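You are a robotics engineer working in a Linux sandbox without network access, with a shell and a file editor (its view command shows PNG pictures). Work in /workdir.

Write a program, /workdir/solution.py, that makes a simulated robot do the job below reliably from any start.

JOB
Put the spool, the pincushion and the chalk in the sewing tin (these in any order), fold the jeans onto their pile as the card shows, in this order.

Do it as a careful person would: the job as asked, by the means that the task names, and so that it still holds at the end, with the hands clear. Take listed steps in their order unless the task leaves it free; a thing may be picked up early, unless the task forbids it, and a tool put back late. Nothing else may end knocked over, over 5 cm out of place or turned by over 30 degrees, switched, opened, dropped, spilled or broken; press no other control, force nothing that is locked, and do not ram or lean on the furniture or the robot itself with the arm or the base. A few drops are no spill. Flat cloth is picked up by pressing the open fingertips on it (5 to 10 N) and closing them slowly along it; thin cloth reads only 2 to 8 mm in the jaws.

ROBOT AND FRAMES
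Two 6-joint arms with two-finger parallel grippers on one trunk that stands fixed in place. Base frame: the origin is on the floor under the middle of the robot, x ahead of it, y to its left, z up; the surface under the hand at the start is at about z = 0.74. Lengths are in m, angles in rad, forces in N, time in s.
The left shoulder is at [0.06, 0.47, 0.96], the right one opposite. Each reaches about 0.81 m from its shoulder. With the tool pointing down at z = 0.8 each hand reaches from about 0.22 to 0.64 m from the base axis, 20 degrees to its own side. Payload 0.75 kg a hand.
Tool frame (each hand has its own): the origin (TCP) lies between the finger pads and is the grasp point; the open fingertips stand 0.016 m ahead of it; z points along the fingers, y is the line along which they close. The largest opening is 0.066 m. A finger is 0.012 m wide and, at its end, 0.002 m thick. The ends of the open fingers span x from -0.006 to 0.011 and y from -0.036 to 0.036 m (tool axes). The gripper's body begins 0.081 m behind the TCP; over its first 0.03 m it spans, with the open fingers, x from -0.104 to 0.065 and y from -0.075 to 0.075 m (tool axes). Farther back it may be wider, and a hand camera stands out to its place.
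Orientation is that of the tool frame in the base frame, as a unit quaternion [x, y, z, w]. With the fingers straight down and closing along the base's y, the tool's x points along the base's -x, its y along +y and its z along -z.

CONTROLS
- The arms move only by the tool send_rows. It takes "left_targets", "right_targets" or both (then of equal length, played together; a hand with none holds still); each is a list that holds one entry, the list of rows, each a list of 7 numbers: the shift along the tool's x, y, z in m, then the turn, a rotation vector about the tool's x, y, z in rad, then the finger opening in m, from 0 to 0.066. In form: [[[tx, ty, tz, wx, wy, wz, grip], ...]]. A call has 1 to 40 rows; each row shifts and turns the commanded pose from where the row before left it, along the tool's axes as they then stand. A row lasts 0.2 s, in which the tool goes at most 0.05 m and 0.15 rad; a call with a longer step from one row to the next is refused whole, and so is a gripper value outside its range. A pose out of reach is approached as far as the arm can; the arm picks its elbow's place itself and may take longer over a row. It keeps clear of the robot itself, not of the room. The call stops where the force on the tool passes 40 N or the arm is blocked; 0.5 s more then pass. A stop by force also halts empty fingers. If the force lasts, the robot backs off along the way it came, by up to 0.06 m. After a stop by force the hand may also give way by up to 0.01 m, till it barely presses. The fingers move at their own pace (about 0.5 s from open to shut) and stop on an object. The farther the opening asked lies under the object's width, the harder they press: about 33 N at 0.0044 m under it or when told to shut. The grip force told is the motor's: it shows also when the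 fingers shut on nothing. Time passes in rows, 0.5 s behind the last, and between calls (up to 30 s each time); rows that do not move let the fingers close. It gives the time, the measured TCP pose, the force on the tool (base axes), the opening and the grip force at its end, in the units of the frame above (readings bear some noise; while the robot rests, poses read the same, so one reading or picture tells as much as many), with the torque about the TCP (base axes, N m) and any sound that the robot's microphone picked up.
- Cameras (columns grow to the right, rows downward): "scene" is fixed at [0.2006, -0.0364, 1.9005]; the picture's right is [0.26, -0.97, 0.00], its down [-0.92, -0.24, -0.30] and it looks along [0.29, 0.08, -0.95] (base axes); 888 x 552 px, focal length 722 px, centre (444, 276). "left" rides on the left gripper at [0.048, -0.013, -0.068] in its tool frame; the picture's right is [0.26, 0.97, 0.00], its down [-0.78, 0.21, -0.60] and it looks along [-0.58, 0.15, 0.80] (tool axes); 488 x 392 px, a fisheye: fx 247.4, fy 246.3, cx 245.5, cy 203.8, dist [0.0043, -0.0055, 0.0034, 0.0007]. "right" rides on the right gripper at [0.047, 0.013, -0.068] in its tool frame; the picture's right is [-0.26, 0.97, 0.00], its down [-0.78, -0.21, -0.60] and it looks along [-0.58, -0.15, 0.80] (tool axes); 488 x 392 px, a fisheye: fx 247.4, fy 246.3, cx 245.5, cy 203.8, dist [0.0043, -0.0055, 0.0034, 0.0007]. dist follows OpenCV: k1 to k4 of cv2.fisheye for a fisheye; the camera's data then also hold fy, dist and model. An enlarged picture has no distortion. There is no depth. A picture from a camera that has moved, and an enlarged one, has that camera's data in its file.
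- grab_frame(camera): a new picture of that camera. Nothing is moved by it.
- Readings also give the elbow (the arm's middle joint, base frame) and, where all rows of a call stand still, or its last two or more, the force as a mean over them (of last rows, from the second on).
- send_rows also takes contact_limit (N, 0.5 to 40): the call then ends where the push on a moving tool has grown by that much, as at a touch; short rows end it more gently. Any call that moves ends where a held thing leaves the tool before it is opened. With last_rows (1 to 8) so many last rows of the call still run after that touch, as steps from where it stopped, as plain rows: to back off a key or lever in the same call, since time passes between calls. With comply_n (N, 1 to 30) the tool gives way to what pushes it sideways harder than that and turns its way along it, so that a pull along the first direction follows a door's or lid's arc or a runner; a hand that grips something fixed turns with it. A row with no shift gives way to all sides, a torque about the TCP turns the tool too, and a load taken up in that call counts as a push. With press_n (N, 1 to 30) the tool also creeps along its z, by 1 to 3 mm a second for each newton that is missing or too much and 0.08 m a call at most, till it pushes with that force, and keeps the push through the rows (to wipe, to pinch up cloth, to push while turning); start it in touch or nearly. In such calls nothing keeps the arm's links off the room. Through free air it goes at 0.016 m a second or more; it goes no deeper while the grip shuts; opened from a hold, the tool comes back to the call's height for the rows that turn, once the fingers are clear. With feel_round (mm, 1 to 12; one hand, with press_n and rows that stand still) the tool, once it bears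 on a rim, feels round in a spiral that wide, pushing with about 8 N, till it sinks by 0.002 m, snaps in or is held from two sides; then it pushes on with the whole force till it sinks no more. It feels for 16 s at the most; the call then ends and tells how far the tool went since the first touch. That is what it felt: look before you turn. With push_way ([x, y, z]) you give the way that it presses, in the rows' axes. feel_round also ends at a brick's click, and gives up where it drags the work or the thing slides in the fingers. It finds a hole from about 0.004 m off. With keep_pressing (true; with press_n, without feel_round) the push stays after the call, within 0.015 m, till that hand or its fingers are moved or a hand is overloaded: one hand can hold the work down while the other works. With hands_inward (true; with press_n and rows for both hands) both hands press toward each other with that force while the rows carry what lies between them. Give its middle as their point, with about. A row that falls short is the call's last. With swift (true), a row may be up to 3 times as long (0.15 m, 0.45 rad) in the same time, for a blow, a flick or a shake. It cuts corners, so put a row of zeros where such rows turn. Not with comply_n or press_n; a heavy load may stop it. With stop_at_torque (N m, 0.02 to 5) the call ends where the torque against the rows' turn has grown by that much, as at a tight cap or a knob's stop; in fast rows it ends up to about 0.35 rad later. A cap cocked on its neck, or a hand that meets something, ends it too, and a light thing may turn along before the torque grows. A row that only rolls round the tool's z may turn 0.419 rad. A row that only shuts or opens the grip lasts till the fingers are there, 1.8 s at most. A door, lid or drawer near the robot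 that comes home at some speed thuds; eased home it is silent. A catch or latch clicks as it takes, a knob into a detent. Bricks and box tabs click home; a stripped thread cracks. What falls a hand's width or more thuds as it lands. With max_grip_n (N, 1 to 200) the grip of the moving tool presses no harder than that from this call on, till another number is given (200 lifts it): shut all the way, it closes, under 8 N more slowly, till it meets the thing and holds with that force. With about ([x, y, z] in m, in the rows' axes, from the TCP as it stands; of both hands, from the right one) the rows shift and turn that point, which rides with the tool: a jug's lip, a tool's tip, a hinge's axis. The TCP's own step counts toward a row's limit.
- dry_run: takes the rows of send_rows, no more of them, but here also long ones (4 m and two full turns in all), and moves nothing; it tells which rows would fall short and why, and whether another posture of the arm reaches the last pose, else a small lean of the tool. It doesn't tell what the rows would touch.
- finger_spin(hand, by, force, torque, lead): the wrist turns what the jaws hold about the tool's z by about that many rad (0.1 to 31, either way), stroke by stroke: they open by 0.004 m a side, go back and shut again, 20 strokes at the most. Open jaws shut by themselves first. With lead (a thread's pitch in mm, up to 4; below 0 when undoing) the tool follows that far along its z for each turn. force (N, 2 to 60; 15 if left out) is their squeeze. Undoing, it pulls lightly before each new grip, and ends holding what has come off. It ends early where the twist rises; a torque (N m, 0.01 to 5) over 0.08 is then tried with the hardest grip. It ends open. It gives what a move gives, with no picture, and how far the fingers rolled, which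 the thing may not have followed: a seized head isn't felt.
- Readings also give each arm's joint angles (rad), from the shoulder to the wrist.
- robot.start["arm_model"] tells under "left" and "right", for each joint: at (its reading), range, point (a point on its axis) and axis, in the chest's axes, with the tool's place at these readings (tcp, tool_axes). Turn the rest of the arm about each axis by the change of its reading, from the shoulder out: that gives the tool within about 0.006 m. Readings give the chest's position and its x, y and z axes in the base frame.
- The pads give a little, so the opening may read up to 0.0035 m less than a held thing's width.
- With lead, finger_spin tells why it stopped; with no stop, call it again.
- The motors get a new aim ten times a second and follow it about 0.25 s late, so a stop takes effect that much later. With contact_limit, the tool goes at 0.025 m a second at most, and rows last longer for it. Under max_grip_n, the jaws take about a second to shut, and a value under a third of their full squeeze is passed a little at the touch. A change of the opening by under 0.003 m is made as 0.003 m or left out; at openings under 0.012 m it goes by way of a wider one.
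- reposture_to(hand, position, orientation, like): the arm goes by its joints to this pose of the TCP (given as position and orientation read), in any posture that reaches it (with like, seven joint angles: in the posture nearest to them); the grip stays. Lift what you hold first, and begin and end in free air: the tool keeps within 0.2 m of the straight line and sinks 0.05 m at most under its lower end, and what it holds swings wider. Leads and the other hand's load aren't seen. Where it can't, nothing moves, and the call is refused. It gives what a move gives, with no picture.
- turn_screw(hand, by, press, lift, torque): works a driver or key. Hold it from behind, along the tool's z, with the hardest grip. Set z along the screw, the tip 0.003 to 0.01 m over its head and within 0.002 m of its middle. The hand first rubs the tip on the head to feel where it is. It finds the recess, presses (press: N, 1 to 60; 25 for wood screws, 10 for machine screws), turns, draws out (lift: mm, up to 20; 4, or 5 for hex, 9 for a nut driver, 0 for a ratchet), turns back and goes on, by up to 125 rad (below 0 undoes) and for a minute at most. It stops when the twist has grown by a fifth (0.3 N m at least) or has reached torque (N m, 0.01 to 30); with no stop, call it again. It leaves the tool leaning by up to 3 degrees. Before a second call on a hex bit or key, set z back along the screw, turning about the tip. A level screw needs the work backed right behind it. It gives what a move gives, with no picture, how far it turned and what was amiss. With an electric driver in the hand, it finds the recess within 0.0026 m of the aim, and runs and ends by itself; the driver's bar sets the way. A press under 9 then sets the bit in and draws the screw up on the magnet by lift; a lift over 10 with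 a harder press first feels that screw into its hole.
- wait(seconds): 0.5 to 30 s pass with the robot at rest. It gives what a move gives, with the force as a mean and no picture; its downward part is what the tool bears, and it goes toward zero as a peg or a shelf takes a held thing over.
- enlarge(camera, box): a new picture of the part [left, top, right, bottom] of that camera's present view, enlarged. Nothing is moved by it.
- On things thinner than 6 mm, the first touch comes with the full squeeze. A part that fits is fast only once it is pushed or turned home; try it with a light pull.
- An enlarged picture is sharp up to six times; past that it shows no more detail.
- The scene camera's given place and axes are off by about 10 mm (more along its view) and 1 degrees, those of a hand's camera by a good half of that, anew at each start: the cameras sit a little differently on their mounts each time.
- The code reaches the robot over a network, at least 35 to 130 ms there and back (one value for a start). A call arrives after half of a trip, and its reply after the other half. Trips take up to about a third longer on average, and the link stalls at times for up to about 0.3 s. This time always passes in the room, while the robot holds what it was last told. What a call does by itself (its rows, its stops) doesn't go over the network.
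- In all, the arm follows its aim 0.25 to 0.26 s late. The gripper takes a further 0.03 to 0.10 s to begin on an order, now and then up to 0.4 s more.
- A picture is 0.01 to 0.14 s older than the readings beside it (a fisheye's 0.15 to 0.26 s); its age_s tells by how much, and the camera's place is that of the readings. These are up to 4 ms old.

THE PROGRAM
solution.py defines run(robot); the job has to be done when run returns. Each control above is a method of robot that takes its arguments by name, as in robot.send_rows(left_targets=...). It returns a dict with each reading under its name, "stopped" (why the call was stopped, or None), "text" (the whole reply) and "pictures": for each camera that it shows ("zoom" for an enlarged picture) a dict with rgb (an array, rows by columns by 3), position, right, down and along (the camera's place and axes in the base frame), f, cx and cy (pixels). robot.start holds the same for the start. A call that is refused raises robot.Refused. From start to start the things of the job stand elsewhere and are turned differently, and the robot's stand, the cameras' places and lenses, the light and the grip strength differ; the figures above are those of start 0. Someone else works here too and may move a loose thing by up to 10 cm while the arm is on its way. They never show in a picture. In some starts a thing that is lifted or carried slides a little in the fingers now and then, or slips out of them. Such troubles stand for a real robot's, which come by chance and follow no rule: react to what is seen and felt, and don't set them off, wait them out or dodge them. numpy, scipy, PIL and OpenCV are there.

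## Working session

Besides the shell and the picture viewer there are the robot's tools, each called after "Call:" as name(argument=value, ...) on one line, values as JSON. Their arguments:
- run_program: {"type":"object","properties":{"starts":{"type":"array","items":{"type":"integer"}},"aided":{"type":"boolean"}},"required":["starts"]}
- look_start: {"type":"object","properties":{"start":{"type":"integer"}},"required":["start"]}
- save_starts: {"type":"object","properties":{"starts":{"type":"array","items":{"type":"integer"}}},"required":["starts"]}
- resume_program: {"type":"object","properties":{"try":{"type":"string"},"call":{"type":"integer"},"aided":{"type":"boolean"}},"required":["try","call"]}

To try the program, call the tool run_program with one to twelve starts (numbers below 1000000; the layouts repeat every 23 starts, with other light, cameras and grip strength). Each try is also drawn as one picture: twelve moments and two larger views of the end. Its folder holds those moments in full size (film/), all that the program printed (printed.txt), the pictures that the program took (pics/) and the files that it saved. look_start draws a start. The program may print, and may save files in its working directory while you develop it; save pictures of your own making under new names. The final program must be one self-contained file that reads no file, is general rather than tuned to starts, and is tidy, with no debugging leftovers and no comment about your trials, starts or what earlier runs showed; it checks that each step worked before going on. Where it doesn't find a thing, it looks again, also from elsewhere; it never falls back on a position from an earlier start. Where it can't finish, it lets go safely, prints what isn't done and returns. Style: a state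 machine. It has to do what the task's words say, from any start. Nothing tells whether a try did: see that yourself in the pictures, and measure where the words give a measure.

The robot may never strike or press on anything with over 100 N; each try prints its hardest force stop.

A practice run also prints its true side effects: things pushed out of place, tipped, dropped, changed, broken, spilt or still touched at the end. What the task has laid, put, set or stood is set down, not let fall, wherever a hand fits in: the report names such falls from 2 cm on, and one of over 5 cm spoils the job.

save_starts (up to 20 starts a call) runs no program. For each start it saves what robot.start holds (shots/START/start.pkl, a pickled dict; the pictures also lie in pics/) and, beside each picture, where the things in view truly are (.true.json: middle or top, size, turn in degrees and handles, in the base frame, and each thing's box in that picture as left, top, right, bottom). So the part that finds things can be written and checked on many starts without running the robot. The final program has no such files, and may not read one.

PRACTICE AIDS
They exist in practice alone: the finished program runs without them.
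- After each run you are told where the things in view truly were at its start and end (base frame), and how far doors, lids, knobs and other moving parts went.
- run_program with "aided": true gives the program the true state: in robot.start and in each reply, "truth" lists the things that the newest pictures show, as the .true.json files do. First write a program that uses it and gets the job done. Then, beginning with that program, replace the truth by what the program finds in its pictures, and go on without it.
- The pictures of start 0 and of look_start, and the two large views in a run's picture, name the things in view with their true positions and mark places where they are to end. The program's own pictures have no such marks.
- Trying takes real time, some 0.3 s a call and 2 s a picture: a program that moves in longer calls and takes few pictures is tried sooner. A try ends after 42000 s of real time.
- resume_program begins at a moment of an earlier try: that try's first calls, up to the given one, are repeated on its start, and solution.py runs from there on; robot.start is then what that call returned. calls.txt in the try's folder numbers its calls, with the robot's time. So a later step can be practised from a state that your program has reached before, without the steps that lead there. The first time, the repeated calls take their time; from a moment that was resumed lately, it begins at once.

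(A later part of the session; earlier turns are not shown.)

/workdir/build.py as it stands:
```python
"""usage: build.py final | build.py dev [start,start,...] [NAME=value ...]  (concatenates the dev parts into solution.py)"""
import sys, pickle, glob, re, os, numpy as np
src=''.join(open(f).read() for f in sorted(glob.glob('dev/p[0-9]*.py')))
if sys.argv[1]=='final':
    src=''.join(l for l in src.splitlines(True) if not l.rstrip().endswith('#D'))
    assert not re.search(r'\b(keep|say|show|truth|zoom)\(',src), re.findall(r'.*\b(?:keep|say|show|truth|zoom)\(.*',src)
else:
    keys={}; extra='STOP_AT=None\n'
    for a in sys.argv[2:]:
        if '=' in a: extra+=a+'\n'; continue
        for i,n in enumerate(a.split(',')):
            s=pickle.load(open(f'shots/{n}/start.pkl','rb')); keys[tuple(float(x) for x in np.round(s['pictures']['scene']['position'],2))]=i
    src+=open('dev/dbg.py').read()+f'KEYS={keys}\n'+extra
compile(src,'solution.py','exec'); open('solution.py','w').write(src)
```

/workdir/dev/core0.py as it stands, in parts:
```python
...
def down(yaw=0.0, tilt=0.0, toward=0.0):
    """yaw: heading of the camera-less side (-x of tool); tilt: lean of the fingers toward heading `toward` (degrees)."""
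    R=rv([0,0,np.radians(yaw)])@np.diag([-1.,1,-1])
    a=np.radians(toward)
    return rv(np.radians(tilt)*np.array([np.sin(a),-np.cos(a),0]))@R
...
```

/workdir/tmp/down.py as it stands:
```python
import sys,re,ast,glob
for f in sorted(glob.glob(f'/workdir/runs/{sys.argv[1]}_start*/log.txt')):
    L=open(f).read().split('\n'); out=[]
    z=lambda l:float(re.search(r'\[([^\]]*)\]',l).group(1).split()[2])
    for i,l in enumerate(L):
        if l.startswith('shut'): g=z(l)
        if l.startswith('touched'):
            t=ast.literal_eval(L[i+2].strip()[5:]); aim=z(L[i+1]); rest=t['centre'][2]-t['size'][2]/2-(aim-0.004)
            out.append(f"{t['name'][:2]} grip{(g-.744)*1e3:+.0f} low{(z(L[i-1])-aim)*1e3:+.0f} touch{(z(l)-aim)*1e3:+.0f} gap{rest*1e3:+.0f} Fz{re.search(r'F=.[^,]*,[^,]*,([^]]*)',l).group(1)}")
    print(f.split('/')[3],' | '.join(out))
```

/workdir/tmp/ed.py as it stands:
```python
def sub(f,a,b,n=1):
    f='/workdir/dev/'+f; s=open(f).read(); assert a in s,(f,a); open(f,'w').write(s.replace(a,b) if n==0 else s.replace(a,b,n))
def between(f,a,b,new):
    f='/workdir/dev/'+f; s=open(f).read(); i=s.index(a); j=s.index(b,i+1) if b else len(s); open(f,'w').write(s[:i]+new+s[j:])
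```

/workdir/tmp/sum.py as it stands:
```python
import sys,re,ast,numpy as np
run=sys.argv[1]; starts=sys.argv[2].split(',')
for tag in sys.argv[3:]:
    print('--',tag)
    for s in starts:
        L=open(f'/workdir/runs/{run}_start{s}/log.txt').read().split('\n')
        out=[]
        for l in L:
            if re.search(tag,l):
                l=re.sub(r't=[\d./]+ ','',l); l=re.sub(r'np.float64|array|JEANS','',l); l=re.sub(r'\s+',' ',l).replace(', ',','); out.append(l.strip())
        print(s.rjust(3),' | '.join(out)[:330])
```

Call:
run_program(starts=[0,9,14,16,22,1,7,8,11,3,20,10], aided=true)

```text
start 0: the program ran to its end; ended at 247 s after 202 calls; force stops 0; side effects: none; picture: runs/014_start0/film.png
truly, at the start (base frame, m): spool middle [0.655, 0.392, 0.76], turned 26.0 degrees; sewing tin top [0.43, 0.42, 0.744], turned -90.0 degrees; pincushion middle [0.732, -0.372, 0.757], turned -79.0 degrees; chalk middle [0.565, 0.421, 0.75], turned -58.0 degrees; blue jeans middle [0.47, -0.003, 0.744], its own corners (two of the hem, then the upper outer ends) [[0.282, -0.323, 0.749], [0.658, -0.323, 0.749], [0.597, 0.321, 0.748], [0.346, 0.321, 0.751]], the middle of its top edge [0.47, 0.322, 0.742], 100% lying open; sewing tin middle [0.43, 0.42, 0.757], turned -90.0 degrees; folded jeans middle [0.407, -0.48, 0.779], turned -98.0 degrees; folded jeans middle [0.404, -0.476, 0.753], turned -100.0 degrees
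truly, at the end (base frame, m): spool middle [0.424, 0.421, 0.764], turned 32.0 degrees; sewing tin top [0.43, 0.42, 0.744], turned -90.0 degrees; pincushion middle [0.377, 0.421, 0.761], turned 2.0 degrees; chalk middle [0.475, 0.421, 0.754], turned 0.0 degrees; blue jeans middle [0.413, -0.483, 0.806], its own corners (two of the hem, then the upper outer ends) [[0.356, -0.504, 0.819], [0.322, -0.523, 0.811], [0.521, -0.527, 0.823], [0.51, -0.516, 0.833]], the middle of its top edge [0.538, -0.409, 0.804], 24% lying open; folded jeans middle [0.407, -0.48, 0.779], turned -98.0 degrees; folded jeans middle [0.404, -0.476, 0.753], turned -100.0 degrees; sewing tin middle [0.43, 0.42, 0.757], turned -90.0 degrees

start 9: the program ran to its end; ended at 269 s after 241 calls; force stops 0; side effects: none; picture: runs/014_start9/film.png
truly, at the start (base frame, m): spool middle [0.719, 0.279, 0.76], turned 6.0 degrees; sewing tin top [0.454, 0.423, 0.744], turned 174.0 degrees; pincushion middle [0.664, -0.418, 0.757], turned 123.0 degrees; chalk middle [0.587, 0.427, 0.75], turned 76.0 degrees; blue jeans middle [0.402, -0.038, 0.744], its own corners (two of the hem, then the upper outer ends) [[0.201, -0.349, 0.749], [0.576, -0.365, 0.749], [0.543, 0.281, 0.748], [0.292, 0.291, 0.751]], the middle of its top edge [0.415, 0.287, 0.742], 100% lying open; folded jeans middle [0.388, -0.543, 0.779], turned -70.0 degrees; folded jeans middle [0.377, -0.541, 0.753], turned -73.0 degrees; sewing tin middle [0.454, 0.423, 0.757], turned 174.0 degrees
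truly, at the end (base frame, m): spool middle [0.455, 0.419, 0.77], turned -63.0 degrees; sewing tin top [0.454, 0.423, 0.744], turned 175.0 degrees; pincushion middle [0.664, -0.418, 0.757], turned 123.0 degrees; chalk middle [0.451, 0.369, 0.754], turned -94.0 degrees; blue jeans middle [0.402, -0.038, 0.744], its own corners (two of the hem, then the upper outer ends) [[0.201, -0.349, 0.749], [0.576, -0.365, 0.749], [0.543, 0.281, 0.748], [0.292, 0.291, 0.751]], the middle of its top edge [0.415, 0.287, 0.742], 100% lying open; folded jeans middle [0.388, -0.543, 0.779], turned -70.0 degrees; folded jeans middle [0.377, -0.541, 0.753], turned -73.0 degrees; sewing tin middle [0.454, 0.423, 0.757], turned 175.0 degrees
Stopped: could not find the spool. Not done: spool, pincushion, jeans.

start 14: the program ran to its end; ended at 257 s after 202 calls; force stops 0; side effects: none; picture: runs/014_start14/film.png
truly, at the start (base frame, m): spool middle [0.684, 0.442, 0.76], turned -90.0 degrees; sewing tin top [0.43, 0.47, 0.744], turned -90.0 degrees; pincushion middle [0.621, -0.312, 0.757], turned 168.0 degrees; chalk middle [0.609, 0.403, 0.75], turned -16.0 degrees; blue jeans middle [0.47, 0.047, 0.744], its own corners (two of the hem, then the upper outer ends) [[0.282, -0.273, 0.749], [0.658, -0.273, 0.749], [0.597, 0.371, 0.748], [0.346, 0.371, 0.751]], the middle of its top edge [0.47, 0.372, 0.742], 100% lying open; sewing tin middle [0.43, 0.47, 0.757], turned -90.0 degrees
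truly, at the end (base frame, m): spool middle [0.434, 0.472, 0.764], turned -87.0 degrees; sewing tin top [0.432, 0.474, 0.744], turned -89.0 degrees; pincushion middle [0.381, 0.475, 0.761], turned -141.0 degrees; chalk middle [0.479, 0.473, 0.754], turned 0.0 degrees; blue jeans middle [0.39, -0.41, 0.806], its own corners (two of the hem, then the upper outer ends) [[0.343, -0.447, 0.819], [0.311, -0.459, 0.802], [0.496, -0.444, 0.826], [0.485, -0.434, 0.834]], the middle of its top edge [0.504, -0.327, 0.807], 24% lying open; folded jeans middle [0.387, -0.402, 0.779], turned -96.0 degrees; folded jeans middle [0.384, -0.397, 0.753], turned -99.0 degrees; sewing tin middle [0.432, 0.474, 0.757], turned -89.0 degrees

start 16: the program ran to its end; ended at 252 s after 202 calls; force stops 0; side effects: none; picture: runs/014_start16/film.png
truly, at the start (base frame, m): spool middle [0.599, 0.433, 0.76], turned -69.0 degrees; sewing tin top [0.43, 0.47, 0.744], turned -90.0 degrees; pincushion middle [0.594, -0.345, 0.757], turned 110.0 degrees; chalk middle [0.65, 0.502, 0.75], turned -148.0 degrees; blue jeans middle [0.498, 0.049, 0.744], its own corners (two of the hem, then the upper outer ends) [[0.301, -0.265, 0.749], [0.676, -0.276, 0.749], [0.634, 0.37, 0.748], [0.383, 0.376, 0.751]], the middle of its top edge [0.507, 0.374, 0.742], 100% lying open; folded jeans middle [0.405, -0.405, 0.779], turned -78.0 degrees; sewing tin middle [0.43, 0.47, 0.757], turned -90.0 degrees; folded jeans middle [0.394, -0.403, 0.753], turned -81.0 degrees
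truly, at the end (base frame, m): spool middle [0.489, 0.473, 0.764], turned -66.0 degrees; sewing tin top [0.432, 0.474, 0.744], turned -91.0 degrees; pincushion middle [0.387, 0.475, 0.761], turned 139.0 degrees; chalk middle [0.44, 0.473, 0.754], turned 179.0 degrees; blue jeans middle [0.416, -0.412, 0.806], its own corners (two of the hem, then the upper outer ends) [[0.379, -0.473, 0.821], [0.349, -0.483, 0.807], [0.531, -0.413, 0.823], [0.521, -0.405, 0.834]], the middle of its top edge [0.508, -0.297, 0.803], 24% lying open; folded jeans middle [0.405, -0.405, 0.779], turned -78.0 degrees; folded jeans middle [0.394, -0.403, 0.753], turned -81.0 degrees; sewing tin middle [0.432, 0.474, 0.757], turned -91.0 degrees

start 22: the program ran to its end; ended at 274 s after 205 calls; force stops 0; side effects: none; picture: runs/014_start22/film.png
truly, at the start (base frame, m): spool middle [0.641, 0.384, 0.76], turned -30.0 degrees; sewing tin top [0.43, 0.37, 0.744], turned -90.0 degrees; pincushion middle [0.738, -0.46, 0.757], turned -136.0 degrees; chalk middle [0.646, 0.477, 0.75], turned -114.0 degrees; blue jeans middle [0.443, -0.046, 0.744], its own corners (two of the hem, then the upper outer ends) [[0.243, -0.358, 0.749], [0.618, -0.373, 0.749], [0.583, 0.273, 0.748], [0.332, 0.283, 0.751]], the middle of its top edge [0.456, 0.279, 0.742], 100% lying open; sewing tin middle [0.43, 0.37, 0.757], turned -90.0 degrees; folding card middle [0.795, 0.032, 0.873], turned -89.0 degrees
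truly, at the end (base frame, m): spool middle [0.429, 0.369, 0.764], turned -22.0 degrees; sewing tin top [0.43, 0.372, 0.744], turned -90.0 degrees; pincushion middle [0.388, 0.371, 0.761], turned -56.0 degrees; chalk middle [0.479, 0.372, 0.754], turned 179.0 degrees; blue jeans middle [0.445, -0.525, 0.806], its own corners (two of the hem, then the upper outer ends) [[0.417, -0.586, 0.818], [0.387, -0.612, 0.81], [0.559, -0.501, 0.827], [0.548, -0.508, 0.838]], the middle of its top edge [0.515, -0.398, 0.81], 23% lying open; folded jeans middle [0.437, -0.531, 0.779], turned -63.0 degrees; sewing tin middle [0.43, 0.372, 0.757], turned -90.0 degrees; folded jeans middle [0.427, -0.53, 0.753], turned -66.0 degrees

start 1: the program ran to its end; ended at 240 s after 197 calls; force stops 0; side effects: none; picture: runs/014_start1/film.png
truly, at the start (base frame, m): spool middle [0.608, 0.542, 0.76], turned -22.0 degrees; sewing tin top [0.38, 0.42, 0.744], turned -90.0 degrees; pincushion middle [0.679, -0.387, 0.757], turned -131.0 degrees; chalk middle [0.628, 0.327, 0.75], turned -100.0 degrees; blue jeans middle [0.4, 0.003, 0.744], its own corners (two of the hem, then the upper outer ends) [[0.234, -0.328, 0.749], [0.609, -0.303, 0.749], [0.506, 0.335, 0.748], [0.255, 0.318, 0.751]], the middle of its top edge [0.379, 0.327, 0.742], 100% lying open; sewing tin middle [0.38, 0.42, 0.757], turned -90.0 degrees; folded jeans middle [0.418, -0.477, 0.779], turned -108.0 degrees; folded jeans middle [0.416, -0.472, 0.753], turned -111.0 degrees
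truly, at the end (base frame, m): spool middle [0.43, 0.423, 0.764], turned -29.0 degrees; sewing tin top [0.379, 0.422, 0.744], turned -90.0 degrees; pincushion middle [0.321, 0.425, 0.761], turned -63.0 degrees; chalk middle [0.374, 0.44, 0.754], turned 0.0 degrees; blue jeans middle [0.419, -0.476, 0.807], its own corners (two of the hem, then the upper outer ends) [[0.366, -0.492, 0.818], [0.318, -0.495, 0.809], [0.524, -0.533, 0.821], [0.505, -0.541, 0.834]], the middle of its top edge [0.559, -0.435, 0.817], 23% lying open; folded jeans middle [0.418, -0.477, 0.779], turned -108.0 degrees; sewing tin middle [0.379, 0.422, 0.757], turned -90.0 degrees; folded jeans middle [0.416, -0.472, 0.753], turned -111.0 degrees

start 7: the program ran to its end; ended at 246 s after 200 calls; force stops 0; side effects: none; picture: runs/014_start7/film.png
truly, at the start (base frame, m): spool middle [0.6, 0.322, 0.76], turned -35.0 degrees; sewing tin top [0.38, 0.47, 0.744], turned -90.0 degrees; pincushion middle [0.559, -0.502, 0.757], turned -132.0 degrees; chalk middle [0.632, 0.473, 0.75], turned 89.0 degrees; blue jeans middle [0.392, 0.057, 0.744], its own corners (two of the hem, then the upper outer ends) [[0.185, -0.25, 0.749], [0.56, -0.273, 0.749], [0.539, 0.373, 0.748], [0.288, 0.388, 0.751]], the middle of its top edge [0.412, 0.382, 0.742], 100% lying open; sewing tin middle [0.38, 0.47, 0.757], turned -90.0 degrees
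truly, at the end (base frame, m): spool middle [0.432, 0.469, 0.764], turned -24.0 degrees; sewing tin top [0.379, 0.47, 0.744], turned -90.0 degrees; pincushion middle [0.325, 0.469, 0.77], turned -31.0 degrees; chalk middle [0.38, 0.471, 0.754], turned 179.0 degrees; blue jeans middle [0.382, -0.382, 0.806], its own corners (two of the hem, then the upper outer ends) [[0.324, -0.46, 0.81], [0.305, -0.432, 0.808], [0.496, -0.404, 0.82], [0.484, -0.408, 0.835]], the middle of its top edge [0.493, -0.291, 0.81], 23% lying open; folded jeans middle [0.374, -0.386, 0.779], turned -87.0 degrees; sewing tin middle [0.379, 0.47, 0.757], turned -90.0 degrees; folded jeans middle [0.366, -0.377, 0.753], turned -90.0 degrees

start 8: the program ran to its end; ended at 244 s after 200 calls; force stops 0; side effects: none; picture: runs/014_start8/film.png
truly, at the start (base frame, m): spool middle [0.601, 0.606, 0.76], turned 103.0 degrees; sewing tin top [0.38, 0.52, 0.744], turned -90.0 degrees; pincushion middle [0.585, -0.31, 0.757], turned -64.0 degrees; chalk middle [0.613, 0.358, 0.75], turned -7.0 degrees; blue jeans middle [0.42, 0.097, 0.744], its own corners (two of the hem, then the upper outer ends) [[0.232, -0.223, 0.749], [0.608, -0.223, 0.749], [0.548, 0.421, 0.748], [0.296, 0.421, 0.751]], the middle of its top edge [0.42, 0.422, 0.742], 100% lying open; folded jeans middle [0.388, -0.385, 0.779], turned -83.0 degrees; folded jeans middle [0.377, -0.378, 0.753], turned -85.0 degrees; sewing tin middle [0.38, 0.52, 0.757], turned -90.0 degrees
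truly, at the end (base frame, m): spool middle [0.44, 0.52, 0.764], turned 88.0 degrees; sewing tin top [0.38, 0.52, 0.744], turned -90.0 degrees; pincushion middle [0.333, 0.519, 0.761], turned 23.0 degrees; chalk middle [0.388, 0.519, 0.754], turned 0.0 degrees; blue jeans middle [0.39, -0.385, 0.806], its own corners (two of the hem, then the upper outer ends) [[0.328, -0.454, 0.816], [0.312, -0.46, 0.812], [0.507, -0.4, 0.826], [0.492, -0.397, 0.835]], the middle of its top edge [0.493, -0.284, 0.807], 23% lying open; folded jeans middle [0.388, -0.385, 0.779], turned -83.0 degrees; folded jeans middle [0.377, -0.378, 0.753], turned -85.0 degrees; sewing tin middle [0.38, 0.52, 0.757], turned -90.0 degrees

start 11: the program ran to its end; ended at 253 s after 195 calls; force stops 0; side effects: none; picture: runs/014_start11/film.png
truly, at the start (base frame, m): spool middle [0.573, 0.455, 0.76], turned 19.0 degrees; sewing tin top [0.43, 0.47, 0.744], turned -90.0 degrees; pincushion middle [0.682, -0.431, 0.757], turned -155.0 degrees; chalk middle [0.638, 0.543, 0.75], turned 66.0 degrees; blue jeans middle [0.485, 0.055, 0.744], its own corners (two of the hem, then the upper outer ends) [[0.274, -0.249, 0.749], [0.648, -0.278, 0.749], [0.636, 0.369, 0.748], [0.386, 0.387, 0.751]], the middle of its top edge [0.509, 0.379, 0.742], 100% lying open; sewing tin middle [0.43, 0.47, 0.757], turned -90.0 degrees
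truly, at the end (base frame, m): spool middle [0.489, 0.47, 0.764], turned 20.0 degrees; sewing tin top [0.43, 0.47, 0.744], turned -90.0 degrees; pincushion middle [0.379, 0.47, 0.761], turned -62.0 degrees; chalk middle [0.437, 0.47, 0.754], turned 0.0 degrees; blue jeans middle [0.408, -0.426, 0.806], its own corners (two of the hem, then the upper outer ends) [[0.332, -0.473, 0.815], [0.306, -0.479, 0.812], [0.517, -0.471, 0.82], [0.507, -0.469, 0.833]], the middle of its top edge [0.54, -0.359, 0.809], 24% lying open; folded jeans middle [0.406, -0.429, 0.779], turned -100.0 degrees; folded jeans middle [0.403, -0.426, 0.753], turned -103.0 degrees; sewing tin middle [0.43, 0.47, 0.757], turned -90.0 degrees

start 3: the program ran to its end; ended at 329 s after 270 calls; force stops 0; side effects: none; picture: runs/014_start3/film.png
truly, at the start (base frame, m): spool middle [0.697, 0.389, 0.76], turned -179.0 degrees; sewing tin top [0.43, 0.42, 0.744], turned -90.0 degrees; pincushion middle [0.632, -0.401, 0.757], turned -120.0 degrees; chalk middle [0.608, 0.535, 0.75], turned 17.0 degrees; blue jeans middle [0.47, -0.003, 0.744], its own corners (two of the hem, then the upper outer ends) [[0.282, -0.323, 0.749], [0.658, -0.323, 0.749], [0.597, 0.321, 0.748], [0.346, 0.321, 0.751]], the middle of its top edge [0.47, 0.322, 0.742], 100% lying open; sewing tin middle [0.43, 0.42, 0.757], turned -90.0 degrees
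truly, at the end (base frame, m): spool middle [0.438, 0.418, 0.764], turned -172.0 degrees; sewing tin top [0.43, 0.42, 0.744], turned -90.0 degrees; pincushion middle [0.387, 0.42, 0.761], turned -121.0 degrees; chalk middle [0.483, 0.42, 0.754], turned 0.0 degrees; blue jeans middle [0.425, -0.439, 0.807], its own corners (two of the hem, then the upper outer ends) [[0.38, -0.472, 0.818], [0.337, -0.498, 0.806], [0.543, -0.448, 0.819], [0.538, -0.459, 0.837]], the middle of its top edge [0.542, -0.348, 0.81], 23% lying open; folded jeans middle [0.412, -0.443, 0.779], turned -82.0 degrees; folded jeans middle [0.402, -0.437, 0.753], turned -84.0 degrees; sewing tin middle [0.43, 0.42, 0.757], turned -90.0 degrees

start 20: the program ran to its end; ended at 255 s after 202 calls; force stops 0; side effects: none; picture: runs/014_start20/film.png
truly, at the start (base frame, m): spool middle [0.65, 0.4, 0.76], turned -61.0 degrees; sewing tin top [0.43, 0.37, 0.744], turned -90.0 degrees; pincushion middle [0.662, -0.43, 0.757], turned 62.0 degrees; chalk middle [0.573, 0.491, 0.75], turned -93.0 degrees; blue jeans middle [0.452, -0.028, 0.744], its own corners (two of the hem, then the upper outer ends) [[0.269, -0.35, 0.749], [0.644, -0.345, 0.749], [0.575, 0.298, 0.748], [0.324, 0.294, 0.751]], the middle of its top edge [0.447, 0.297, 0.742], 100% lying open; sewing tin middle [0.43, 0.37, 0.757], turned -90.0 degrees
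truly, at the end (base frame, m): spool middle [0.427, 0.37, 0.764], turned -60.0 degrees; sewing tin top [0.43, 0.37, 0.744], turned -90.0 degrees; pincushion middle [0.378, 0.369, 0.761], turned 150.0 degrees; chalk middle [0.478, 0.369, 0.754], turned 180.0 degrees; blue jeans middle [0.429, -0.499, 0.806], its own corners (two of the hem, then the upper outer ends) [[0.385, -0.563, 0.817], [0.364, -0.578, 0.809], [0.544, -0.5, 0.823], [0.532, -0.513, 0.833]], the middle of its top edge [0.527, -0.395, 0.816], 24% lying open; folded jeans middle [0.423, -0.502, 0.779], turned -78.0 degrees; folded jeans middle [0.413, -0.499, 0.753], turned -81.0 degrees; sewing tin middle [0.43, 0.37, 0.757], turned -90.0 degrees

start 10: the program ran to its end; ended at 243 s after 199 calls; force stops 0; side effects: none; picture: runs/014_start10/film.png
truly, at the start (base frame, m): spool middle [0.425, 0.601, 0.76], turned -69.0 degrees; sewing tin top [0.38, 0.47, 0.744], turned -90.0 degrees; pincushion middle [0.619, -0.334, 0.757], turned 68.0 degrees; chalk middle [0.562, 0.452, 0.75], turned -102.0 degrees; blue jeans middle [0.42, 0.047, 0.744], its own corners (two of the hem, then the upper outer ends) [[0.232, -0.273, 0.749], [0.608, -0.273, 0.749], [0.547, 0.371, 0.748], [0.296, 0.371, 0.751]], the middle of its top edge [0.42, 0.372, 0.742], 100% lying open; sewing tin middle [0.38, 0.47, 0.757], turned -90.0 degrees; folded jeans middle [0.39, -0.453, 0.779], turned -90.0 degrees; folded jeans middle [0.387, -0.444, 0.753], turned -93.0 degrees
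truly, at the end (base frame, m): spool middle [0.435, 0.471, 0.764], turned -90.0 degrees; sewing tin top [0.38, 0.47, 0.744], turned -90.0 degrees; pincushion middle [0.332, 0.472, 0.761], turned 158.0 degrees; chalk middle [0.385, 0.471, 0.754], turned 179.0 degrees; blue jeans middle [0.399, -0.457, 0.806], its own corners (two of the hem, then the upper outer ends) [[0.343, -0.498, 0.816], [0.312, -0.507, 0.809], [0.514, -0.484, 0.82], [0.502, -0.489, 0.833]], the middle of its top edge [0.521, -0.373, 0.811], 24% lying open; folded jeans middle [0.39, -0.453, 0.779], turned -90.0 degrees; sewing tin middle [0.38, 0.47, 0.757], turned -90.0 degrees; folded jeans middle [0.387, -0.444, 0.753], turned -93.0 degrees
```

```bash
cd /workdir
python3 build.py final && cp solution.py tmp/final_v1.py && python3 build.py dev; python3 tmp/see.py 4 400 "014/0,14,16,22,1,7,8,11,3,20,10:finalz" "014/9:check#8"; python3 tmp/sum.py 014 0,14,16,22,1,7,8,11,3,20,10 "   bundle|final box|held in" | cut -c1-250
```

```text
--    bundle|final box|held in
  0 bundle [ 0.0131 -0.0062] 4.0 [0.2317 0.1862] | held in bundle [ 0.0726 -0.0052] tip [0.0659 0.0077] tail moved [-0.006 0.003] | final box [ 0.002 -0.002] [0.248 0.196]
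 14 bundle [0.0161 0.0017] -2.0 [0.2381 0.1803] | held in bundle [ 0.0762 -0.0002] tip [0.0675 0.0095] tail moved [-0.0079 -0.007 ] | final box [-0.0008 -0.001 ] [0.2463 0.186 ]
 16 bundle [ 0.0112 -0.0028] 2.0 [0.2312 0.1844] | held in bundle [ 0.073 -0.003] tip [0.0627 0.0089] tail moved [-0.0081 -0.002 ] | final box [0.002 0.001] [0.252 0.182]
 22 bundle [ 0.0233 -0.0034] 1.0 [0.2374 0.1799] | held in bundle [ 0.0793 -0.0029] tip [0.0713 0.0057] tail moved [-0.0079 -0.005 ] | final box [0.005 0.005] [0.25 0.186]
  1 bundle [ 0.0177 -0. ] 2.0 [0.233 0.1819] | held in bundle [0.0732 0.0012] tip [0.0661 0.0113] tail moved [-0.0102 -0.008 ] | final box [0.001 0.004] [0.246 0.184]
  7 bundle [ 0.012 -0.003] 0.0 [0.236 0.178] | held in bundle [ 0.0764 -0.001 ] tip [0.0663 0.0062] tail moved [-0.0085 0.001 ] | final box [0.002 0.002] [0.248 0.184]
  8 bundle [ 0.014 -0.001] 0.0 [0.232 0.178] | held in bundle [ 0.0772 -0.0061] tip [0.0703 0.0023] tail moved [-0.0078 -0.001 ] | final box [0. 0.002] [0.244 0.184]
 11 bundle [ 0.0133 -0.0108] 3.0 [0.2364 0.1851] | held in bundle [ 0.0715 -0.0008] tip [0.0619 0.0081] tail moved [-0.0121 0.01 ] | final box [0.001 0.006] [0.246 0.188]
  3 bundle [ 0.037 -0.003] 0.0 [0.242 0.186] | held in bundle [ 0.0775 -0.0009] tip [0.0689 0.0093] tail moved [-0.0026 -0.006 ] | final box [0.009 0.0069] [0.262 0.1903]
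 20 bundle [ 0.0124 -0.0132] 2.5 [0.2363 0.1818] | held in bundle [ 0.0791 -0.0051] tip [0.073 0.0046] tail moved [-0.0037 0.005 ] | final box [0.001 0.005] [0.246 0.186]
 10 bundle [ 0.012 -0.0002] 0.0 [0.232 0.1765] | held in bundle [ 0.0717 -0.0029] tip [0.0624 0.0065] tail moved [-0.0081 -0.004 ] | final box [0.005 0.0008] [0.25 0.1823]
```

View /workdir/tmp/t.png

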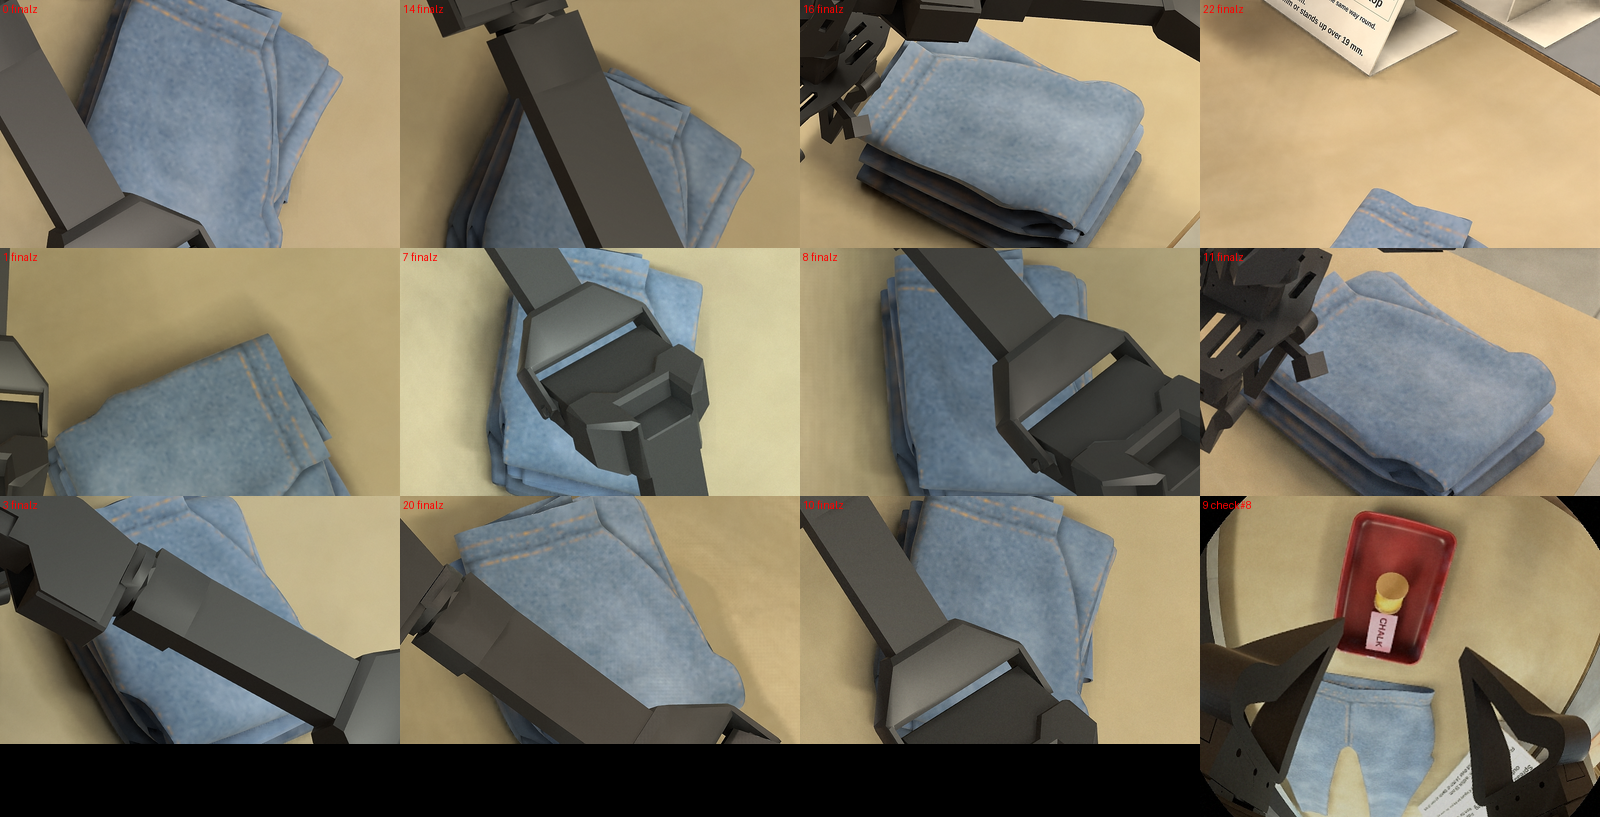

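```bash
cd /workdir && ls && wc -l dev/*.py
```

```text
build.py
dev
pics
runs
shots
solution.py
start0
tmp
    73 dev/core0.py
    57 dev/dbg.py
    25 dev/e1.py
    21 dev/e2.py
    26 dev/e2b.py
    42 dev/e3.py
    60 dev/e4.py
    19 dev/e5.py
   125 dev/e6.py
    89 dev/e7.py
   481 dev/p1_base.py
   149 dev/p2_motion.py
   167 dev/p3_cloth.py
   159 dev/p4_things.py
    98 dev/p5_grasp.py
   559 dev/p6_job.py
    53 dev/vis0.py
  2203 total
```

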